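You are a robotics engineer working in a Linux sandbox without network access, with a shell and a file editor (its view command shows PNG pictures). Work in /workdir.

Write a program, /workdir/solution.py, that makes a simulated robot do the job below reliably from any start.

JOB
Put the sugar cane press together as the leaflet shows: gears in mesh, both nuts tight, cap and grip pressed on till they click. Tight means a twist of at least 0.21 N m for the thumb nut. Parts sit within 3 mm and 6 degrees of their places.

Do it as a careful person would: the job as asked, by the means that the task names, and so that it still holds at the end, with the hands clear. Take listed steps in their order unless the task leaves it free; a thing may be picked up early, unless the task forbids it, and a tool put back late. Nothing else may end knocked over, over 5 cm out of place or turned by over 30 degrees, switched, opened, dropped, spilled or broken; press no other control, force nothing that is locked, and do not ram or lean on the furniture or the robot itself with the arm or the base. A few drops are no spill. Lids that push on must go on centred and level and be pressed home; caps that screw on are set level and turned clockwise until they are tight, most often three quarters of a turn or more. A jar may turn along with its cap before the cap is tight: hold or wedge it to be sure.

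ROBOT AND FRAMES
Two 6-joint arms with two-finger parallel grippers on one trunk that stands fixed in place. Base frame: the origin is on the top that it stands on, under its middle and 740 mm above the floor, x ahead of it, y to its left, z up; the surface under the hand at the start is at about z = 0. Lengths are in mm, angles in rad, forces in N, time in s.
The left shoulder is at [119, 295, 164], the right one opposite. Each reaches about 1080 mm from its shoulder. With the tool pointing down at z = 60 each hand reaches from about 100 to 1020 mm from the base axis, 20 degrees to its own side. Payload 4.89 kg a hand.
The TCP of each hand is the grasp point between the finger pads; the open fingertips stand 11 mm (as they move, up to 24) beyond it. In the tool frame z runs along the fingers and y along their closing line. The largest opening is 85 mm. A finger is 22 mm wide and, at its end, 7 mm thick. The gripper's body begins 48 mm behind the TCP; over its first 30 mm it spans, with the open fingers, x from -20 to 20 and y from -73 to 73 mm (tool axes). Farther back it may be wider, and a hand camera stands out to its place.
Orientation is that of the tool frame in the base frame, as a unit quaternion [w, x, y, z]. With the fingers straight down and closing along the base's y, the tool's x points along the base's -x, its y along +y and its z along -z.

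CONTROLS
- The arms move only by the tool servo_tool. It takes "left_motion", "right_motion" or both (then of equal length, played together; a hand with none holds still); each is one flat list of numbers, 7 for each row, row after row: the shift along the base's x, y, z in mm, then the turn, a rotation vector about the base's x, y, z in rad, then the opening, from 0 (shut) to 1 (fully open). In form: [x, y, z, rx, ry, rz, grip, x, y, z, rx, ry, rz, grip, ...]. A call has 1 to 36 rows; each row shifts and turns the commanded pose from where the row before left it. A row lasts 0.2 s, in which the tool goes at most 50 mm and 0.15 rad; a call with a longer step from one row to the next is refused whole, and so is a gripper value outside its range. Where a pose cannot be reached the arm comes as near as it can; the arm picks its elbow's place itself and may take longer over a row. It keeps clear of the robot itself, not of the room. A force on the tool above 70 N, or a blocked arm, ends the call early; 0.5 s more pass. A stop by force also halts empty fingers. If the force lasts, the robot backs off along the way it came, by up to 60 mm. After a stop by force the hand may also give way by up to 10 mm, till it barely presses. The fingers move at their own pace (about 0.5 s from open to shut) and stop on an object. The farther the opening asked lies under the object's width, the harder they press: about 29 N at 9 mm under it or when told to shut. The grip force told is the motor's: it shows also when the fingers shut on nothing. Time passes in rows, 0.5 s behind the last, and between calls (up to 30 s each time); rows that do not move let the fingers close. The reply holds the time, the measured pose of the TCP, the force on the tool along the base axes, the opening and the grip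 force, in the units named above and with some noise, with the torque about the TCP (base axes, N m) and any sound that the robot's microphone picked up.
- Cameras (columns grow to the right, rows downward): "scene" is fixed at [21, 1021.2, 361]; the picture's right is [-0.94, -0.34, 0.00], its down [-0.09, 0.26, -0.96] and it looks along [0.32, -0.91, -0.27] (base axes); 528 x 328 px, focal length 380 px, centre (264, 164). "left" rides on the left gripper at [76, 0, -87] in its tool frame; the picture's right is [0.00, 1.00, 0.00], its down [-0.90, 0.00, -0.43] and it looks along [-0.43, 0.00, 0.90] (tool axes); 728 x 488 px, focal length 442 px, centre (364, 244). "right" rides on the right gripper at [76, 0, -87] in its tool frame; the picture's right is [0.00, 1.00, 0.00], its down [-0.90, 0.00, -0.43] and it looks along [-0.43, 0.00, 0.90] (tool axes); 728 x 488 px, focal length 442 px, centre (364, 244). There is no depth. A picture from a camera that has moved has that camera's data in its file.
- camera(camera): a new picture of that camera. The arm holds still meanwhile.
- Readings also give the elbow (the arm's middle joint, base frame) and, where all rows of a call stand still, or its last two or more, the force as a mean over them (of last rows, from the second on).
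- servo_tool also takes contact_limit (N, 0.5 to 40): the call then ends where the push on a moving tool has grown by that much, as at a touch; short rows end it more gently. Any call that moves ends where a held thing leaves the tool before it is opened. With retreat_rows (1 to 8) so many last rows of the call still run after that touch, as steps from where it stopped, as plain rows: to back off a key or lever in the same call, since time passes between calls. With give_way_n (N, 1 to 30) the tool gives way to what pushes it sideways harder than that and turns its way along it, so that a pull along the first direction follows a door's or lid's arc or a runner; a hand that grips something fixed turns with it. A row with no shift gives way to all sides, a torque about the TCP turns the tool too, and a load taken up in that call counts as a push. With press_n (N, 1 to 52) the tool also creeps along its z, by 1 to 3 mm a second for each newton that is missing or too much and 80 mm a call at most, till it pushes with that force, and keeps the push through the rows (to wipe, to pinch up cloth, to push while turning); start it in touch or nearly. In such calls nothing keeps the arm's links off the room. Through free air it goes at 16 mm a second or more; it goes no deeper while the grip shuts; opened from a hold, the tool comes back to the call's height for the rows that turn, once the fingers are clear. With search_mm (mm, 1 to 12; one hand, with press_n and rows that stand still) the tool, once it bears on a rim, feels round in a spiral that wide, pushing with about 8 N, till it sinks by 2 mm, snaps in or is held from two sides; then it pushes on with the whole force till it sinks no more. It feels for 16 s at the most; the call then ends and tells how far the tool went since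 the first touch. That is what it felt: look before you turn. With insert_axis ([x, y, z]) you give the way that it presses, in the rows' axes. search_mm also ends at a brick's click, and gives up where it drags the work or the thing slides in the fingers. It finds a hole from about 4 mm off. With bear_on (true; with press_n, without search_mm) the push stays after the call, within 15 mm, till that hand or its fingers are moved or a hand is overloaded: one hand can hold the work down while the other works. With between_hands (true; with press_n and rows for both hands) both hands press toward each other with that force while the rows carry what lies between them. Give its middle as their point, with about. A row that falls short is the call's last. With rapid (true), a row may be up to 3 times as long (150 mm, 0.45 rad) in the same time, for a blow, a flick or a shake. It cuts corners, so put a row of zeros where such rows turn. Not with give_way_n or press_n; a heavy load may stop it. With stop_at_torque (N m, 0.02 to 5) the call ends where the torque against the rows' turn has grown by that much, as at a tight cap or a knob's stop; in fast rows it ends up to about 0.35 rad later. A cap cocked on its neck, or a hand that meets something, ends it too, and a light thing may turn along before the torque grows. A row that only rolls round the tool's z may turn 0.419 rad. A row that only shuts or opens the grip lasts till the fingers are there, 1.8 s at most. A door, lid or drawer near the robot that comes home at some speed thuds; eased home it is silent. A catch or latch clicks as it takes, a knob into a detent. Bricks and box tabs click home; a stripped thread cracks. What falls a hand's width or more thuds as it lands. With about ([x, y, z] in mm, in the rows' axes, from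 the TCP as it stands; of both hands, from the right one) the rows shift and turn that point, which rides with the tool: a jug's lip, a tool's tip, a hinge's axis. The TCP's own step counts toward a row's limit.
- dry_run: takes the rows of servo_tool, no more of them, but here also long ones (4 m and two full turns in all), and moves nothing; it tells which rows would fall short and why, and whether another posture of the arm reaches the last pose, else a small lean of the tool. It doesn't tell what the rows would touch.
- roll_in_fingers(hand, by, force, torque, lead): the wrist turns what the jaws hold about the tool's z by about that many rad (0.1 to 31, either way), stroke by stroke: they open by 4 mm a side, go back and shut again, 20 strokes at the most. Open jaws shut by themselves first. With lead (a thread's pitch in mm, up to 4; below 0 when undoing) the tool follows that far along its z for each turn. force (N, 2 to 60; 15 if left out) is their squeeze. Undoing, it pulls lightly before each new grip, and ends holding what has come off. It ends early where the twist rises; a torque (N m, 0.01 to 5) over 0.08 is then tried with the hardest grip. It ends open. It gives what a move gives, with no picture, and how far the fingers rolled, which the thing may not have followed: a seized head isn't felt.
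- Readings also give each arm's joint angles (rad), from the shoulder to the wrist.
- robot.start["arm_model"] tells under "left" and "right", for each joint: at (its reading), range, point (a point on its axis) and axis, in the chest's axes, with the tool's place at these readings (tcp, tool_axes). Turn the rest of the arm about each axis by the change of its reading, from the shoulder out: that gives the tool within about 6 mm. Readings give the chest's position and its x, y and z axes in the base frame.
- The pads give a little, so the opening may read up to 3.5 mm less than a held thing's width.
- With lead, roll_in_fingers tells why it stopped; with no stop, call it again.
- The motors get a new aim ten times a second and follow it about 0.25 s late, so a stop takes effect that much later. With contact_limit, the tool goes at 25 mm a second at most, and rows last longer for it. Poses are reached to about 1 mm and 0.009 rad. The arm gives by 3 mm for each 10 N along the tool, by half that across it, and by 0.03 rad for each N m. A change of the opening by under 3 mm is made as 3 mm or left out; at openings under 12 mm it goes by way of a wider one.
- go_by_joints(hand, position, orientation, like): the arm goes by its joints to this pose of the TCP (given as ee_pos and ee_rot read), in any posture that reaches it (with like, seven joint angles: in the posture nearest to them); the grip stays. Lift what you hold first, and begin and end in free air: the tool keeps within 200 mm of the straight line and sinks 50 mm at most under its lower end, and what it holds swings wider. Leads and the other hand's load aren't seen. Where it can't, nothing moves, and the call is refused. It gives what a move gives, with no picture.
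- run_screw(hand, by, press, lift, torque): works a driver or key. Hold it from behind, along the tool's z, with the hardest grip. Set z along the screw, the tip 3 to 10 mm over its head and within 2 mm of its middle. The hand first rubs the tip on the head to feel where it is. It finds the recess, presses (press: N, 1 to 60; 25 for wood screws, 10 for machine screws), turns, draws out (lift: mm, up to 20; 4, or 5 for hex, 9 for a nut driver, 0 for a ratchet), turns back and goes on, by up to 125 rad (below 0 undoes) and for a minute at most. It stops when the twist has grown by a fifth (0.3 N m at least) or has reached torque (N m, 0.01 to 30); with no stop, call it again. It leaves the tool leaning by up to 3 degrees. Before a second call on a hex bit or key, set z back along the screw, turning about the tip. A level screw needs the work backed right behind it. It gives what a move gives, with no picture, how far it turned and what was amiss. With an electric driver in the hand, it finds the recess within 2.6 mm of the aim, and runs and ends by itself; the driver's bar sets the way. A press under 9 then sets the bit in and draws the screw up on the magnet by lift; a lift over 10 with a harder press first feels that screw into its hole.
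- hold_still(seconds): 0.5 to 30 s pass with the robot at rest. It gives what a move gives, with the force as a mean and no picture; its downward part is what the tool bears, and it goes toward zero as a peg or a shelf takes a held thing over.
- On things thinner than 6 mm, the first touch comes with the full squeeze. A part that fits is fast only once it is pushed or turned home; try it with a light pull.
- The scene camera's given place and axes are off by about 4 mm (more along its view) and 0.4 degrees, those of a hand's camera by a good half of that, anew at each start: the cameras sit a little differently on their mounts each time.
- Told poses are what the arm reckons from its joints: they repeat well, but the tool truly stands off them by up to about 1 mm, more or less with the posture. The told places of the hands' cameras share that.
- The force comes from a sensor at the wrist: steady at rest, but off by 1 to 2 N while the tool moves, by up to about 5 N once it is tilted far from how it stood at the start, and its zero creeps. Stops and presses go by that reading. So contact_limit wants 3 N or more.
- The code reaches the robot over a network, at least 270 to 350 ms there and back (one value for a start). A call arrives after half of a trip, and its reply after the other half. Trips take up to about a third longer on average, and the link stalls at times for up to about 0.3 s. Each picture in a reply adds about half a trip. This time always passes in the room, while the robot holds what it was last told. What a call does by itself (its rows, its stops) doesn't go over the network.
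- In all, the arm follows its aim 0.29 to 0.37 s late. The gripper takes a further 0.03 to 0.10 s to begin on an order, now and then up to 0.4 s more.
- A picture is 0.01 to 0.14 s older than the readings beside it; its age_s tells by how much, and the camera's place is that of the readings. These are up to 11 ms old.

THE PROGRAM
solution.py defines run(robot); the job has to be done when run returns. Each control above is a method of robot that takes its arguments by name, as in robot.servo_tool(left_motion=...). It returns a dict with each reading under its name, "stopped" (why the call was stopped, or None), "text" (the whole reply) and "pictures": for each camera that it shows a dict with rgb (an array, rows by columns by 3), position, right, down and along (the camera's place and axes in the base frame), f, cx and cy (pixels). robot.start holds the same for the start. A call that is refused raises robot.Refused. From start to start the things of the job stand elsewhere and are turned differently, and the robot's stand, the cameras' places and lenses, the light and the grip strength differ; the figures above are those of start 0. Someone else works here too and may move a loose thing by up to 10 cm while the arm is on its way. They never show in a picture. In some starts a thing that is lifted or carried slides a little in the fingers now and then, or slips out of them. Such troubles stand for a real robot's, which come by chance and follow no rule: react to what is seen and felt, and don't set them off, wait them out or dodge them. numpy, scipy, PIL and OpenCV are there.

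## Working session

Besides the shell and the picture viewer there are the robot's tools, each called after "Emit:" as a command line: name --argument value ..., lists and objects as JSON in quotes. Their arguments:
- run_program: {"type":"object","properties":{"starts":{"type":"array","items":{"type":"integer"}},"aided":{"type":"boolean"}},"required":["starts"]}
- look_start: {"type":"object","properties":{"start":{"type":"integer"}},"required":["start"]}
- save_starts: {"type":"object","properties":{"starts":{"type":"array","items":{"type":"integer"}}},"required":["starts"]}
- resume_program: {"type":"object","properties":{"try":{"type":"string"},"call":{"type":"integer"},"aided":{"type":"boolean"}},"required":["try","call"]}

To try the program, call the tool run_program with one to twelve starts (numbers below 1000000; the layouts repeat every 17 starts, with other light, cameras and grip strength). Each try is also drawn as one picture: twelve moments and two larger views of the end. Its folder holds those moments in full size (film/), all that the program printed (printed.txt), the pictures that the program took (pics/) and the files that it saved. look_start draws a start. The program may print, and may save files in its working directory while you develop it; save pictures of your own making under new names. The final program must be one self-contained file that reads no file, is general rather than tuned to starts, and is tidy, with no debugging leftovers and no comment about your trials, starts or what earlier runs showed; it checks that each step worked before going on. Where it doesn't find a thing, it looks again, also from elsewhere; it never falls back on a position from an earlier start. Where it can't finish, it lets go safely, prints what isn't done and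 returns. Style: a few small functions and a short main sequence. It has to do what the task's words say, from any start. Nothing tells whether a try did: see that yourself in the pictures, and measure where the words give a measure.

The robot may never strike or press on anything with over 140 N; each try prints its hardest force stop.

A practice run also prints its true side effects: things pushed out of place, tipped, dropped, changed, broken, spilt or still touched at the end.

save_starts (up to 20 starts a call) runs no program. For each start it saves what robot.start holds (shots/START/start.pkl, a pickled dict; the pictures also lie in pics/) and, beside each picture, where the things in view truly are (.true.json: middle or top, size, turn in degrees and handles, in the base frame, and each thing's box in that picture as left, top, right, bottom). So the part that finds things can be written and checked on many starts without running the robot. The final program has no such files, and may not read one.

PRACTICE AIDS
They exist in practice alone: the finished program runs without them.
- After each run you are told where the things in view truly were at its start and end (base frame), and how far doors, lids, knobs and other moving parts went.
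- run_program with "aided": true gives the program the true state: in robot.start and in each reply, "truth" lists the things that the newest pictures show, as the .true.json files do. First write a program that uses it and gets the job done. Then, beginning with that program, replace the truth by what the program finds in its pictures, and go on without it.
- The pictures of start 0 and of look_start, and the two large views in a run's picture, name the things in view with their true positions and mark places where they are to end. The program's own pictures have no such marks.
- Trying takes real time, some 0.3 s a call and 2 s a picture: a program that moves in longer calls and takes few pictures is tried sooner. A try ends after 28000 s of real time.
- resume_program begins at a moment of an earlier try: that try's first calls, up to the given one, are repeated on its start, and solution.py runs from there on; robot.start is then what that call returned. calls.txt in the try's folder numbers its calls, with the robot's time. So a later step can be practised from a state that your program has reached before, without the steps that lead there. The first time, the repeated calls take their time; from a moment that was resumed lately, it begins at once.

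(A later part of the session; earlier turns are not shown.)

```bash
cd /workdir; cat src/g_steps.py src/h_main.py
```

```text
# ---------------------------------------------------------------- the leaflet's steps

TIGHT = 0.3     # N m
PITCH = 2.0
PLAY = 0.13     # of a hexagon shaft in its hole, either way
# Where a part does not go in, it is tried turned (hexagons only) and shifted along the tool's x and y.
TURNS = (0.3, -0.3)
SHIFTS = ((-1, 0), (1, 0), (0, 1), (0, -1), (0, 0), (-2, 0), (2, 0), (1.3, 1.3), (-1.3, -1.3), (1.3, -1.3), (-1.3, 1.3))
# How far aside the table is looked over anew, for each further try at a step.
RETRIES = (0, 40, -40, 20, -20) * 3


def enter(bench, hand, step, goal):
    """Lower the held part a little way into its fit, trying round about. Returns the turn with which it went in."""
    tries = [(0, 0, 0)] + [(turn, 0, 0) for turn in TURNS if step.fit is key_on] + [(0, *xy) for xy in SHIFTS]
    for turn, x, y in tries:
        if (turn, x, y) == (0, 0, 0) or step.kind == "crank":
            check_load(bench, hand)
        if step.fit in (screw_on, press_on) and tilt_between(hand.load.pose, DOWN) > 0.07:
            raise Trouble(f"the {step.kind} has tilted in the fingers", hand.origin[:3, 3])
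        start = goal @ at(z=step.entry - step.z + 2.5, yaw=turn) @ inverse(hand.load.pose) @ at(x, y)
        hand.move(start, contact_limit=6)
        hand.settle(start, [hand.load.pose[:3, 3], hand.load.middle])
        hand.rise(-7.5, pace=0.8, contact_limit=4)
        if start[2, 3] - hand.tool[2, 3] > 2.5 + step.lead_in:
            return turn
        hand.move(at(z=4) @ start)
    raise Trouble(f"the {step.kind} does not go onto its place", goal[:3, 3])


def above_seat(hand, goal):
    return hand.held.pose[2, 3] - goal[2, 3]


def push_home(hand, step, goal):
    """Lower the held part onto its seat, feeling for the fit where it sticks."""
    for allowance in (3, 5.5, 5.5):
        hand.rise(-3 - above_seat(hand, goal), pace=2.5, contact_limit=7)
        if above_seat(hand, goal) < step.drop + allowance:
            return
        hand.follow([hand.tool], press_n=10, search_mm=3, insert_axis=[0, 0, -1])
    raise Trouble(f"the {step.kind} does not go down to its seat", goal[:3, 3])


def slide_on(bench, hand, step, goal, twist):
    enter(bench, hand, step, goal)
    push_home(hand, step, goal)


def key_on(bench, hand, step, goal, twist):
    """Slide a hexagon hole onto its shaft, and turn both into line before the part goes down."""
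    twist += enter(bench, hand, step, goal @ at(yaw=twist))
    hand.rise(step.entry - step.z - 7.5 - above_seat(hand, goal), contact_limit=7)
    height = at(z=above_seat(hand, goal))
    for yaw in (-np.sign(twist) * PLAY, 0) if abs(twist) > 0.04 else ():
        hand.move(height @ goal @ at(yaw=yaw) @ inverse(hand.load.pose))
    push_home(hand, step, goal)


def screw_on(bench, hand, step, goal, twist):
    """Run a nut down its rod till the twist tells that it is tight."""
    enter(bench, hand, step, goal)
    for _ in range(4):
        hand.reading = hand.robot.roll_in_fingers(hand=hand.name, by=31, torque=TIGHT, lead=PITCH)
        if hand.reading["stopped"]:
            break
    if "rose to the torque" not in (hand.reading["stopped"] or ""):
        let_go(hand)
        raise Trouble("the nut did not run down tight", goal[:3, 3])


def press_on(bench, hand, step, goal, twist):
    """Push a part on, harder each time, till it is heard to snap in."""
    hand.heard = ""
    enter(bench, hand, step, goal)
    hand.rise(-above_seat(hand, goal), pace=2.5, contact_limit=7)
    for force in (15, 25, 35):
        hand.follow([hand.tool] * 8, press_n=force)
        if "snap" in hand.heard or "click" in hand.heard:
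            return
    raise Trouble(f"the {step.kind} did not click", goal[:3, 3])


def swing_into_line(hand, grip):
    """Turn the crank by its held grip till it points along the base."""
    aside = apply(inverse(hand.base), grip[:3, 3])[1]
    hand.move(pose(-aside * hand.base[:3, 1]) @ hand.tool, contact_limit=10)


@dataclass
class Step:
    """Where a part belongs in the base's frame, and how it gets there.

    Its close fit begins at the height entry, and it is in once it has gone lead_in deeper. It may be let go drop above
    its seat. mate is the kind of part onto which it goes, if that has to be looked at first.
    """
    kind: str
    x: float
    z: float
    entry: float
    fit: callable = slide_on
    lead_in: float = 3.0
    drop: float = 0.0
    yaw: float = 0.0
    mate: str = ""

    def goals(self, hand):
        period = 0 if "roller" in self.kind else SHAPES[self.kind].period
        yaws = np.arange(0, 2 * PI - 0.01, period) if period else ROUND
        return [hand.base @ at(self.x, 0, self.z, self.yaw + yaw) for yaw in yaws]


STEPS = [Step("pan", 0, 30, 45),
         Step("side roller", -48, 32, 45), Step("drive roller", 0, 32, 45), Step("side roller", 48, 32, 45),
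         *[Step("spacer", x, 30, 144.5) for x in RODS],
         Step("plate", 0, 119, 144.5),
         *[Step("bushing", x, 119, 132, drop=4) for x in AXES],
         *[Step("washer", x, 129, 144.5, drop=6) for x in RODS],
         *[Step("nut", x, 131, 144.5, screw_on, lead_in=-9) for x in RODS],
         *[Step("gear", x, 133, 148, key_on, yaw=PI / 12, mate="side roller") for x in (-48, 48)],
         Step("gear", 0, 133, 157, key_on, mate="drive roller"),
         Step("crank", 0, 148, 157, key_on, mate="drive roller"),
         Step("cap", 0, 158, 166, press_on, lead_in=-9, mate="drive roller"),
         Step("grip", THROW, 158, 187.5, press_on, mate="crank")]


def choose(bench, step):
    """Decide which hand takes which of the step's parts and how, first fetching one out if none can be used as it lies."""
    for _ in range(4):
        parts = [thing for thing in bench.loose if thing.kind == step.kind]
        if not parts:
            raise Trouble(f"no {step.kind} was found")
        parts = [part for part in parts if in_the_way(bench, part)] or parts
        for leans in [(0,), LEANS[3:-3]][:1 + (step.fit in (slide_on, key_on))]:
            move = plan(bench, [part for part in parts if part.upright], step.goals, leans)
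            if move:
                return move
        fetch(bench, parts)
    raise Trouble(f"the {step.kind} is hard to get at", parts[0].middle)


def in_the_way(bench, part):
    """Whether a loose part lies on the press."""
    return (abs(apply(inverse(bench.built[0].pose), part.middle)[:2]) < (140, 36)).all()


def see_mate(bench, step, move):
    """The pose of the shaft or pin onto which the part goes."""
    mate = min((thing for thing in bench.built if thing.kind == step.mate), key=lambda thing: gap(thing.pose, move.goal))
    move.hand.open_to(move.opening)
    views = bench.inspect(move.hand, clear_of(mate, move.goal @ move.grasp, move.opening))
    others = bench.without(mate)
    seen, clear = locate(mate, views, others, shift=2.5, turn=0.1 if step.kind == "grip" else PI / 6, rise=1)
    if clear < 0.25:
        raise Trouble(f"the {step.mate} was not seen clearly", mate.middle)
    mate.pose = seen.pose
    return seen.pose @ at(THROW * (step.kind == "grip"))


def gear_goal(bench, step, move):
    """The roomiest goal near the planned one that suits the way the held gear's hexagon is turned."""
    space = Space(move.hand, bench.things)
    goals = [goal for goal in step.goals(move.hand) if abs(wrap(yaw_of(goal) - yaw_of(move.goal))) < 0.6]
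    return max(goals, key=lambda goal: space.ease(at(z=10) @ goal @ move.grasp, move.opening))


def seated(part, goal):
    """Whether a part is seen where it belongs."""
    turned = wrap(yaw_of(part.pose) - yaw_of(goal), part.shape.period) if part.shape.period > 2 else 0.0
    return (abs(part.pose - goal)[:3, 3] < (2.5, 2.5, 4)).all() and tilt_between(part.pose, goal) < 0.07 and abs(turned) < 0.09


def install(bench, step):
    move = choose(bench, step)
    hand = move.hand
    mate = see_mate(bench, step, move) if step.mate else move.goal
    pick(bench, move)
    goal = gear_goal(bench, step, move) if step.kind == "gear" else move.goal
    goal[:2, 3] = mate[:2, 3]
    twist = wrap(yaw_of(mate) - yaw_of(goal), PI / 3) if step.fit is key_on else 0.0
    carry(bench, hand, goal @ at(yaw=twist))
    step.fit(bench, hand, step, goal, twist)
    if step.kind == "grip":
        swing_into_line(hand, goal)
    let_go(hand)
    part = Thing(step.kind, goal)
    bench.loose.append(part)
    if step.fit is not press_on:
        seen, clear = locate(part, bench.inspect(hand, hand.tool), bench.things, shift=2, turn=0.04, rise=2)
        if clear < 0.3 or not seated(seen, goal):
            raise Trouble(f"the {step.kind} does not sit in its place", part.middle)
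    return part


def recover(bench, step, trouble, shift):
    """See where everything is after some trouble. Returns the step's part if it sits in its place after all."""
    if isinstance(trouble, Surprise):
        return None
    empty_hands(bench)
    if isinstance(trouble, Mistaken):
        bench.doubts.append(trouble.place)
    if trouble.place is not None:
        bench.look_about(trouble.place)
    goal = step.goals(bench.hands[0])[0]
    hints = [Thing(step.kind, at(z=z) @ goal) for z in (0, step.entry - step.z)]
    bench.take_stock(bench.survey(shift) + list(bench.glances), family(step.kind), hints)
    if step.fit in (slide_on, key_on):
        return next((part for part in bench.loose if part.kind == step.kind and seated(part, goal)), None)


def do(bench, step):
    """Carry out a step, as often as it takes."""
    bench.tried, bench.doubts, trouble = [], [], None
    for shift in (None, *RETRIES):
        try:
            part = trouble and recover(bench, step, trouble, shift) or install(bench, step)
        except Trouble as error:
            trouble = error
            print(f"Trying again: {trouble}.")
        else:
            bench.loose.remove(part)
            return bench.built.append(part)
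    raise trouble


# ---------------------------------------------------------------- the job

def get_ready(bench):
    for shift in RETRIES[:3]:
        try:
            return bench.get_bearings(shift)
        except Trouble as trouble:
            print(f"Looking again: {trouble}.")
    raise Trouble("the press could not be made out on the table")


def stand_back(bench):
    """Put down whatever is held and take both hands clear."""
    for action in (empty_hands, *[lambda bench, hand=hand: bench.park(hand) for hand in bench.hands]):
        try:
            action(bench)
        except Trouble as trouble:
            print(f"While standing back: {trouble}.")


def run(robot):
    bench = Bench(robot)
    try:
        get_ready(bench)
        for step in STEPS:
            do(bench, step)
        print("The press is put together.")
    except (Trouble, robot.Refused) as trouble:
        missing = ", ".join(step.kind for step in STEPS[max(len(bench.built) - 1, 0):])
        print(f"Not done ({trouble}). Still to be put in: {missing}.")
    stand_back(bench)
```

```bash
cd /workdir; ls dev runs | head -120; cat dev/main4.py; cat dev/main1.py; cat dev/sum.sh; cat dev/lg.py
```

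```text
dev:
build.py
c1.py
collect.py
d1.py
data.py
draw.py
ed.py
explib.py
f1.py
f2.py
f3.py
f4.py
fix0.pkl
g1.py
h1.py
h2.py
h3.py
k1.py
k2.py
l1.py
lay_019_start0.pkl
lay_019_start1.pkl
lay_019_start2.pkl
lay_019_start3.pkl
lay_019_start4.pkl
lay_019_start5.pkl
lay_019_start6.pkl
lay_019_start7.pkl
lay_old10.pkl
lay_old11.pkl
lay_old13.pkl
lay_old14.pkl
lay_old15.pkl
lay_old8.pkl
lay_old9.pkl
layouts.py
lg.py
m1.py
m2.py
main1.py
main2.py
main3.py
main4.py
measure.py
mon.sh
offline.py
s1.py
s2.py
s3.py
s4.py
smoke.py
spy.py
state17_fix.pkl
sum.sh
survey_prog.py
t.py
t2.py
t3.py
t4.py
t5.py
t6.py
t7.py
t8.py
t9.py
tools.py
world0.pkl
world1.pkl
world10.pkl
world11.pkl
world13.pkl
world14.pkl
world15.pkl
world2.pkl
world3.pkl
world4.pkl
world5.pkl
world6.pkl
world7.pkl
world8.pkl
world9.pkl

runs:
002_start1
003_start0
004_start0
005_start0
006_start0
007_start0
008_start0
009_start0
009_start1
009_start2
010_start0
011_start0
011_start1
011_start2
011_start3
011_start4
011_start5
012_start10
012_start11
012_start12
012_start13
012_start14
012_start15
012_start16
012_start6
012_start7
012_start8
012_start9
013_start1
014_start1
015_start1
016_start1
017_start1
018_start1
019_start0
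019_start1
019_start2
def run_job(robot):
    global ROBOT
    start_log(); ROBOT=robot=Spy(robot); robot.keep=True
    if STATE: robot.start.setdefault('arm_model',ARM_MODEL)
    bench=Bench(robot); first=0
    try:
        if STATE:
            st=pickle.loads(base64.b64decode(STATE)); load_state(bench,st); first=st['k']
        else:
            get_ready(bench)
        for k,step in list(enumerate(STEPS))[first:LAST]:
            save_state(bench,k); print('STEP',k,step.kind,step.x)
            do(bench,step)
        save_state(bench,min(LAST,20)); print('ALL DONE')
    except Exception: traceback.print_exc(file=sys.stdout)
    try: stand_back(bench)
    except Exception: traceback.print_exc(file=sys.stdout)
    flush_shots(); pickle.dump(robot.pics,open('pics.pkl','wb'))

"""dev only: put parts into awkward poses on purpose and practise righting them"""
SCEN={526.6:[('grip',[]),('nut',[LYING,UPSIDE_DOWN]),('washer',[STANDING]),('gear','drag')],
      512.1:[('cap',[LYING,UPSIDE_DOWN]),('crank',[2.0*Y]),('nut','drag'),('washer',[STANDING])],
      499.6:[('pan',[1.9*Y]),('nut',[LYING,UPSIDE_DOWN]),('crank',[PI/2*X]),('grip','drag')],
      471.2:[('spacer',[LYING]),('cap',[LYING,UPSIDE_DOWN]),('bushing','drag'),('washer','drag')]}

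def set_up(bench,kind,turns):
    parts=[t for t in bench.loose if t.kind==kind]
    if turns=='drag':
        part=max(parts,key=lambda t:t.middle[0]); print('  DRAG',describe(part)); drag(bench,part); return part.middle
    for turn in turns:
        goals={h:free_spots(bench,h,kind,turn) for h in bench.hands}
        move=plan(bench,parts,goals.get,LEANS,SLACK,spare=True)
        if not move: print('  RESULT no set-up',kind); return
        pick(bench,move); carry(bench,move.hand,move.goal); check_load(bench,move.hand); set_down(bench,move.hand,move.goal); parts=bench.loose[-1:]
    return parts[0].middle
def run(robot):
    global ROBOT
    todo=SCEN.get(round(robot.start['left_ee_pos'][0],1))
    if not todo: return run_job(robot)
    start_log(); ROBOT=robot=Spy(robot); robot.keep=True
    bench=Bench(robot)
    try:
        get_ready(bench); save_state(bench,0)
        for k,(kind,turns) in enumerate(todo):
            step=[s for s in STEPS if s.kind==kind][0]; print('STEP',k,kind); bench.tried,bench.doubts=[],[]
            before=[t.middle for t in bench.loose if t.kind==kind]
            try: trouble=Trouble('set up',set_up(bench,kind,turns)) if len(turns) else None
            except Trouble as e: trouble=e; print('Trying again: (set-up)',e)
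            others=[t.middle for t in bench.loose if t.kind==kind and any(np.linalg.norm(t.middle-o)<1 for o in before) and (trouble and trouble.place is not None and np.linalg.norm(t.middle-trouble.place)>1)]
            print('  SET UP DONE')
            for shift in RETRIES[:5]:
                try:
                    if trouble: recover(bench,step,trouble,shift)
                    hidden=[t for t in bench.loose if t.kind==kind and any(np.linalg.norm(t.middle-o)<5 for o in others)]
                    for t in hidden: bench.loose.remove(t); bench.fixed.insert(3,t)
                    try:
                        move=choose(bench,step); pick(bench,move)
                    finally:
                        for t in hidden: bench.fixed.remove(t); bench.loose.append(t)
                    move.hand.rise(40,pace=30); check_load(bench,move.hand); print('  RESULT ok',kind,true_of(move.hand.held),describe(move.hand.held)); empty_hands(bench); break
                except Trouble as e:
                    trouble=e; print('Trying again:',e)
            else: print('  RESULT FAILED',kind)
            save_state(bench,k+1)
    except Exception: traceback.print_exc(file=sys.stdout)
    try: stand_back(bench)
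    except Exception: traceback.print_exc(file=sys.stdout)
    flush_shots(); pickle.dump(robot.pics,open('pics.pkl','wb'))
def run(robot):
    global ROBOT
    start_log(); ROBOT=robot=Spy(robot); robot.keep=True
    if STATE: robot.start.setdefault('arm_model',ARM_MODEL)
    bench=Bench(robot); first=0
    try:
        if STATE:
            st=pickle.loads(base64.b64decode(STATE)); load_state(bench,st); first=st['k']
        else:
            get_ready(bench)
        for k,step in list(enumerate(STEPS))[first:LAST]:
            save_state(bench,k); print('STEP',k,step.kind,step.x)
            do(bench,step)
        save_state(bench,min(LAST,20)); print('ALL DONE')
    except Exception: traceback.print_exc(file=sys.stdout)
    try: stand_back(bench)
    except Exception: traceback.print_exc(file=sys.stdout)
    flush_shots(); pickle.dump(robot.pics,open('pics.pkl','wb'))
#!/bin/bash
for d in /workdir/runs/$1_start*; do echo "== ${d##*/}"; awk '/^STEP/{s=$2" "$3} /Trying again|Looking again|Traceback|Error|ALL DONE|standing back|RESULT/{print "  "s": "substr($0,1,130)}' $d/log.txt | uniq -c | sed 's/^ *1 //'; done
#!/usr/bin/env python3
"""lg.py run from to [width] [drop-regex]"""
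import sys,re,ast
run,a,b=sys.argv[1],int(sys.argv[2]),int(sys.argv[3]); W=int(sys.argv[4]) if len(sys.argv)>4 else 190; drop=sys.argv[5] if len(sys.argv)>5 else 'dry_run|stock|== state|align\\['
on=a<0
for l in open(f'/workdir/runs/{run}/log.txt'):
    l=l.rstrip()
    m=re.match(r'STEP (\d+)',l)
    if m: on=a<=int(m[1])<=b
    if not on or re.search(drop,l): continue
    m=re.match(r'\s+#(\d+) t=(\S+) (\w+) (\w+) (\{.*?\}) pos=(\[.*?\]) F=(\[.*?\]) M=(\[.*?\]) open=(\S+) \| (.*?) \| (\[.*\])$',l)
    if m:
        ex=[e for e in ast.literal_eval(m[11]) if not re.match('(left|right)_mean|(left|right) joints allow|stops so far|stopped in|hardest press',e)]
        o=ast.literal_eval(m[5]); cl=o.pop('contact_limit',None); o.pop('hand',None)
        if not(ex or m[10].strip() or o): continue
        l=f"  #{m[1]} {m[4][0]} {o or ''} {'cl%g'%cl if cl else ''} {m[6]} F{m[7]} o{m[9]} {m[10].replace('; the commanded pose is now the measured one','')} {ex or ''}"
    l=re.sub(' +',' ',l).replace(' tilt 0.0','').replace('[ ','[').replace(' ]',']')
    print(l[:W])
```

```bash
cd /workdir; dev/sum.sh 027; grep -n "does not sit right" -B45 runs/027_start14/log.txt | cut -c1-260 | head -90
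```

```text
== 027_start11
      2   0 pan: Trying again: the pan had to be tipped over
  0 pan:   RESULT ok pan true [366.0, -246.0, 47.0] yaw 90.0 tilt 0 pan mid [ 366.03 -244.81   47.45] yaw 90.1 tilt 0.0
  1 nut: Trying again: the nut does not lie as it seemed to
  1 nut:   RESULT ok nut true [446.0, 5.0, 7.0] yaw 172.0 tilt 0 nut mid [ 378.61 -483.08   48.1 ] yaw -45.0 tilt 0.0
  2 crank:   RESULT no set-up crank
  2 crank:   RESULT ok crank true [86.0, -172.0, 61.0] yaw -84.0 tilt 0 crank mid [  85.92 -170.93   60.41] yaw -83.5 tilt 0.1
  3 grip:   RESULT ok grip  grip mid [ 574.93 -454.84   71.1 ] yaw -30.0 tilt 0.0
== 027_start14
  0 spacer:   RESULT ok spacer true [531.0, -10.0, 84.0] yaw 73.0 tilt 0 spacer mid [530.67  -9.87  83.9 ] yaw 90.0 tilt 0.0
  1 cap: Trying again: (set-up) the cap does not sit right in the fingers
      5   1 cap: Trying again: the right hand did not get where it was sent (no free way)
  1 cap:   RESULT FAILED cap
      5   2 bushing: Trying again: the right hand did not get where it was sent (no free way)
  2 bushing:   RESULT FAILED bushing
      5   3 washer: Trying again: the right hand did not get where it was sent (no free way)
  3 washer:   RESULT FAILED washer
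  3 washer: While standing back: the right hand did not get where it was sent (no free way).
== 027_start18
      2   18 cap: Trying again: the cap does not lie as it seemed to.
  19 grip: ALL DONE
== 027_start19
      2   18 cap: Trying again: the cap does not lie as it seemed to.
  19 grip: ALL DONE
== 027_start22
  17 crank: Trying again: the crank does not go onto its place.
  19 grip: ALL DONE
== 027_start23
  19 grip: ALL DONE
== 027_start8
  0 grip:   RESULT ok grip true [515.0, -110.0, 71.0] yaw -1.0 tilt 0 grip mid [ 513.84 -110.14   72.5 ] yaw 165.0 tilt 0.1
  1 nut: Trying again: the nut does not lie as it seemed to
  1 nut:   RESULT ok nut true [229.0, -10.0, 48.0] yaw 132.0 tilt 1 nut mid [228.62 -10.42  48.5 ] yaw -105.0 tilt 0.4
      5   2 washer: Trying again: the washer has slipped out of the fingers
  2 washer:   RESULT FAILED washer
  3 gear:   RESULT ok gear true [268.0, 168.0, 46.0] yaw 107.0 tilt 0 gear mid [268.36 167.95  46.4 ] yaw -12.4 tilt 0.0
== 027_start9
  0 cap:   RESULT no set-up cap
  0 cap: Trying again: the fingers missed the cap
  0 cap:   RESULT ok cap  cap mid [ 560.17 -481.64   48.8 ] yaw 90.0 tilt 0.0
  1 crank:   RESULT no set-up crank
  1 crank:   RESULT ok crank true [380.0, -487.0, 61.0] yaw -60.0 tilt 0 crank mid [ 379.19 -485.29   60.92] yaw -59.8 tilt 0.2
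  2 nut:   RESULT ok nut true [395.0, -13.0, 47.0] yaw -32.0 tilt 1 nut mid [394.11 -12.47  48.2 ] yaw 0.0 tilt 0.0
      3   3 washer: Trying again: the washer has slipped out of the fingers
  3 washer: Trying again: the fingers missed the washer
  3 washer: Trying again: the washer does not lie as it seemed to
  3 washer:   RESULT FAILED washer
129-   #212 t=392.9 servo_tool left {} pos=[530.1, -9.6, 135.5] F=[0.2, 1.7, -0.5] M=[-0.22, 0.02, 0.04] open=32.9 |  | ["left joints allow a turn about the tool's z of=[1.571, -4.538]"]
130-   #215 t=397.8 servo_tool left {} pos=[530.0, -9.0, 134.1] F=[0.4, 1.3, -0.8] M=[-0.18, 0.05, 0.01] open=32.9 |  | ['left_mean force=[0.4, 1.25, -0.57]', 'right_mean force=[0.02, 0.74, -0.21]', "left joints allow a turn about the tool's z of=[2.967, -2.96
131-  #216 examine spacer mid [530.86 -10.06  44.5 ] yaw 90.0 tilt 0.0 moved [ 0.86 -0.06  0.  ] 0deg clear 0.61 true [531.0, -10.0, 44.0] yaw 73.0 tilt 0
132-   #217 t=400.1 servo_tool left {} pos=[531.4, -10.6, 134.5] F=[0.4, 1.1, -0.6] M=[-0.15, 0.05, 0.0] open=32.9 |  | ["left joints allow a turn about the tool's z of=[2.967, -2.967]"]
133-   #218 t=403.4 servo_tool left {'contact_limit': 8} pos=[531.0, -9.9, 86.2] F=[0.3, 1.5, -0.4] M=[-0.21, 0.05, 0.01] open=32.9 |  | ["left joints allow a turn about the tool's z of=[2.967, -2.967]"]
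134-   #219 t=405.0 servo_tool left {} pos=[531.0, -9.9, 86.3] F=[0.6, 1.4, 0.2] M=[-0.16, 0.11, 0.02] open=19.5 |  | ['left_mean force=[0.63, 1.28, 0.11]', 'right_mean force=[0.01, 0.74, -0.16]', "left joints allow a turn about the tool's z of=[2.967, -2.967]
135-   #220 t=406.6 servo_tool left {} pos=[530.7, -9.9, 126.1] F=[0.3, 1.0, -1.5] M=[-0.13, 0.04, 0.02] open=19.5 |  | ["left joints allow a turn about the tool's z of=[2.967, -2.967]"]
136-  RESULT ok spacer true [531.0, -10.0, 84.0] yaw 73.0 tilt 0 spacer mid [530.67  -9.87  83.9 ] yaw 90.0 tilt 0.0
137-   #222 t=410.2 servo_tool left {'contact_limit': 4} pos=[531.0, -9.8, 91.1] F=[0.2, 1.3, -0.8] M=[-0.18, 0.02, 0.03] open=19.5 |  | ["left joints allow a turn about the tool's z of=[2.967, -2.967]"]
138-   #223 t=412.4 servo_tool left {'contact_limit': 4} pos=[531.1, -10.0, 86.5] F=[0.4, 1.3, 0.2] M=[-0.18, 0.02, 0.01] open=19.2 | touch | ["left joints allow a turn about the tool's z of=[2.967, -2.967]", "stopped in row 6 (left hand)=the force on the tool
139-  #223 let go spacer mid [531.15  -9.99  44.3 ] yaw 90.0 tilt 0.1
140-   #224 t=414.0 servo_tool left {} pos=[531.1, -10.0, 86.5] F=[0.1, 1.3, -0.1] M=[-0.17, 0.03, 0.02] open=35.6 |  | ['left_mean force=[0.16, 1.26, -0.17]', 'right_mean force=[0.01, 0.74, -0.19]', "left joints allow a turn about the tool's z of=[2.967, -2.9
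141-   #225 t=417.1 servo_tool left {'contact_limit': 10} pos=[530.9, -9.7, 134.1] F=[0.6, 0.9, -1.5] M=[-0.12, 0.09, -0.01] open=35.6 |  | ["left joints allow a turn about the tool's z of=[2.967, -2.967]"]
142-== state 1 at call 225 t=417.1
143-STEP 1 cap
144-   #227 t=432.6 servo_tool left {} pos=[500.3, 429.6, 409.8] F=[0.5, 1.1, -0.8] M=[-0.15, 0.08, 0.01] open=35.6 |  | ['left_mean force=[-0.06, 1.44, -0.51]', 'right_mean force=[0.1, 0.72, -0.17]', "left joints allow a turn about the tool's z of=[2.618, -3.
145-  #230 plan right cap mid [ 561.13 -240.28    8.  ] yaw 0.0 tilt 0.0 from [413.25   0.45  29.03   0.45  -0.22   0.1 ] room [ 3.47 18.3  44.71] to [ 525.52 -308.21   18.42] [-0.52  0.69  0.39] room [ 7.31 20.06   inf] 157cpu
146-   #231 t=435.8 servo_tool right {} pos=[500.3, -429.7, 409.7] F=[-0.1, 0.6, -0.2] M=[-0.1, -0.02, 0.0] open=34.7 |  | ['left_mean force=[0.66, 1.05, -0.88]', 'right_mean force=[0.08, 0.77, -0.13]', "right joints allow a turn about the tool's z of=[3.316, 
147-   #234 t=441.9 servo_tool right {} pos=[552.3, -240.9, 64.3] F=[0.6, 0.5, 0.7] M=[-0.05, 0.1, -0.02] open=34.7 |  | ["right joints allow a turn about the tool's z of=[4.363, -1.571]"]
148-   #237 t=446.9 servo_tool right {} pos=[554.2, -240.0, 63.3] F=[0.6, -0.1, 0.7] M=[0.01, 0.1, 0.01] open=34.7 |  | ["right joints allow a turn about the tool's z of=[2.967, -3.142]"]
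149-  #238 examine cap mid [ 561.56 -240.4     8.  ] yaw 0.0 tilt 0.0 moved [ 0.44 -0.13  0.  ] 0deg clear 0.68 
150-   #239 t=449.2 servo_tool right {} pos=[553.2, -240.1, 63.4] F=[1.0, 0.4, 0.6] M=[-0.04, 0.13, -0.02] open=34.7 |  | ["right joints allow a turn about the tool's z of=[2.793, -3.142]"]
151-   #240 t=451.7 servo_tool right {'contact_limit': 8} pos=[553.5, -240.1, 29.3] F=[0.3, 1.0, 0.9] M=[-0.11, 0.07, -0.06] open=34.7 |  | ["right joints allow a turn about the tool's z of=[2.793, -3.142]"]
152-   #241 t=453.1 servo_tool right {'contact_limit': 8} pos=[553.5, -240.2, 29.4] F=[0.4, 1.0, 0.6] M=[-0.11, 0.06, -0.06] open=34.7 |  | ["right joints allow a turn about the tool's z of=[2.793, -3.142]"]
153-   #242 t=454.8 servo_tool right {} pos=[553.5, -240.2, 29.4] F=[0.3, 0.7, 0.7] M=[-0.08, 0.06, -0.04] open=20.8 |  | ['left_mean force=[0.71, 1.12, -0.97]', 'right_mean force=[0.38, 0.77, 0.68]', "right joints allow a turn about the tool's z of=[2.793, -3
154-   #244 t=463.4 servo_tool right {} pos=[526.2, -308.9, 92.1] F=[2.0, 0.4, 1.0] M=[-0.17, 0.05, 0.23] open=20.8 |  | ["right joints allow a turn about the tool's z of=[2.618, -3.316]"]
155-   #245 t=465.2 servo_tool right {} pos=[525.5, -308.9, 31.9] F=[2.1, -0.1, 1.5] M=[-0.19, 0.02, 0.23] open=20.8 |  | ["right joints allow a turn about the tool's z of=[2.618, -3.316]"]
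156-  #246 load moved [-1.39  0.01  0.79] 0.0deg
157-   #247 t=467.8 servo_tool right {'contact_limit': 4} pos=[525.6, -308.7, 24.1] F=[2.1, -0.3, 1.1] M=[-0.14, 0.05, 0.21] open=20.8 |  | ["right joints allow a turn about the tool's z of=[2.618, -3.316]"]
158-   #248 t=469.6 servo_tool right {'contact_limit': 4} pos=[525.7, -308.5, 21.6] F=[1.3, 0.5, 2.7] M=[-0.19, 0.03, 0.17] open=20.8 | touch | ["right joints allow a turn about the tool's z of=[2.618, -3.316]", "stopped in row 5 (right hand)=the force on the 
159-  #248 let go cap mid [ 515.07 -289.91   11.99] yaw 105.4 tilt 90.1
160-   #249 t=471.2 servo_tool right {} pos=[525.7, -308.5, 21.5] F=[1.5, 0.3, 1.1] M=[-0.17, 0.01, 0.17] open=36.9 |  | ['left_mean force=[0.76, 1.3, -0.98]', 'right_mean force=[1.5, 0.21, 1.33]', "right joints allow a turn about the tool's z of=[2.618, -3.31
161-   #250 t=474.2 servo_tool right {'contact_limit': 10} pos=[526.0, -308.5, 65.2] F=[2.2, 0.3, 1.1] M=[-0.17, 0.06, 0.24] open=36.9 |  | ["right joints allow a turn about the tool's z of=[2.618, -3.316]"]
162-  #253 plan right cap mid [ 515.   -290.     10.27] yaw -60.0 tilt 90.0 from [459.41   0.56  29.03  -0.02  -0.5    1.27] room [ 3.47 22.23 36.17] to [ 584.38 -396.25   17.15] [-0.6   0.62  0.33] room [ 6.04 18.79   inf] 166cpu
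163-   #254 t=485.0 servo_tool right {} pos=[526.0, -308.5, 65.1] F=[2.0, 0.1, 0.8] M=[-0.13, 0.06, 0.21] open=33.5 |  | ['left_mean force=[0.86, 1.34, -0.9]', 'right_mean force=[2.1, 0.29, 0.96]', "right joints allow a turn about the tool's z of=[2.618, -3.31
164-   #257 t=492.5 servo_tool right {} pos=[510.6, -282.4, 67.9] F=[-0.7, 1.7, -0.2] M=[-0.25, -0.11, -0.01] open=33.5 |  | ['left_mean force=[0.9, 1.35, -0.74]', 'right_mean force=[-0.54, 1.66, 0.11]', "right joints allow a turn about the tool's z of=[3.142,
165-   #260 t=497.4 servo_tool right {} pos=[510.6, -282.4, 67.6] F=[-0.6, 0.9, 0.0] M=[-0.12, -0.09, 0.02] open=33.5 |  | ['left_mean force=[0.9, 1.41, -0.8]', 'right_mean force=[-0.82, 1.11, -0.39]', "right joints allow a turn about the tool's z of=[1.745, -
166-  #261 examine cap mid [ 524.54 -309.29   11.04] yaw 120.6 tilt 101.2 moved [  9.54 -19.29   0.77] 12deg clear 0.35 
167-   #262 t=501.0 servo_tool right {} pos=[521.1, -304.6, 70.7] F=[-0.6, 0.3, -0.4] M=[-0.06, -0.09, 0.02] open=33.5 |  | ["right joints allow a turn about the tool's z of=[1.92, -4.014]"]
168-   #263 t=503.9 servo_tool right {'contact_limit': 8} pos=[521.5, -304.6, 30.9] F=[-0.3, 0.9, 0.0] M=[-0.11, -0.06, 0.0] open=33.5 |  | ["right joints allow a turn about the tool's z of=[1.92, -4.014]"]
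169-   #264 t=505.3 servo_tool right {'contact_limit': 8} pos=[521.6, -304.6, 31.0] F=[-0.1, 0.8, 0.0] M=[-0.09, -0.03, 0.01] open=33.5 |  | ["right joints allow a turn about the tool's z of=[1.92, -4.014]"]
170-   #265 t=506.8 servo_tool right {'contact_limit': 8} pos=[521.6, -305.8, 32.0] F=[-0.4, 1.0, -0.7] M=[-0.15, -0.09, 0.01] open=33.5 |  | ["right joints allow a turn about the tool's z of=[1.92, -4.014]"]
171-   #266 t=508.2 servo_tool right {'contact_limit': 8} pos=[521.4, -304.6, 31.1] F=[-0.4, 1.2, -0.3] M=[-0.16, -0.07, 0.0] open=33.5 |  | ["right joints allow a turn about the tool's z of=[1.92, -4.014]"]
172-   #267 t=509.8 servo_tool right {} pos=[521.4, -304.6, 31.2] F=[-0.2, 1.6, -0.1] M=[-0.21, -0.06, -0.01] open=20.5 |  | ['left_mean force=[0.95, 1.45, -0.82]', 'right_mean force=[-0.34, 1.56, -0.1]', "right joints allow a turn about the tool's z of=[1.92,
173-   #269 t=517.9 servo_tool right {} pos=[584.2, -396.6, 29.8] F=[1.8, 0.5, 1.2] M=[-0.2, 0.02, 0.22] open=20.5 |  | ["right joints allow a turn about the tool's z of=[2.618, -3.316]"]
174:Trying again: (set-up) the cap does not sit right in the fingers
```

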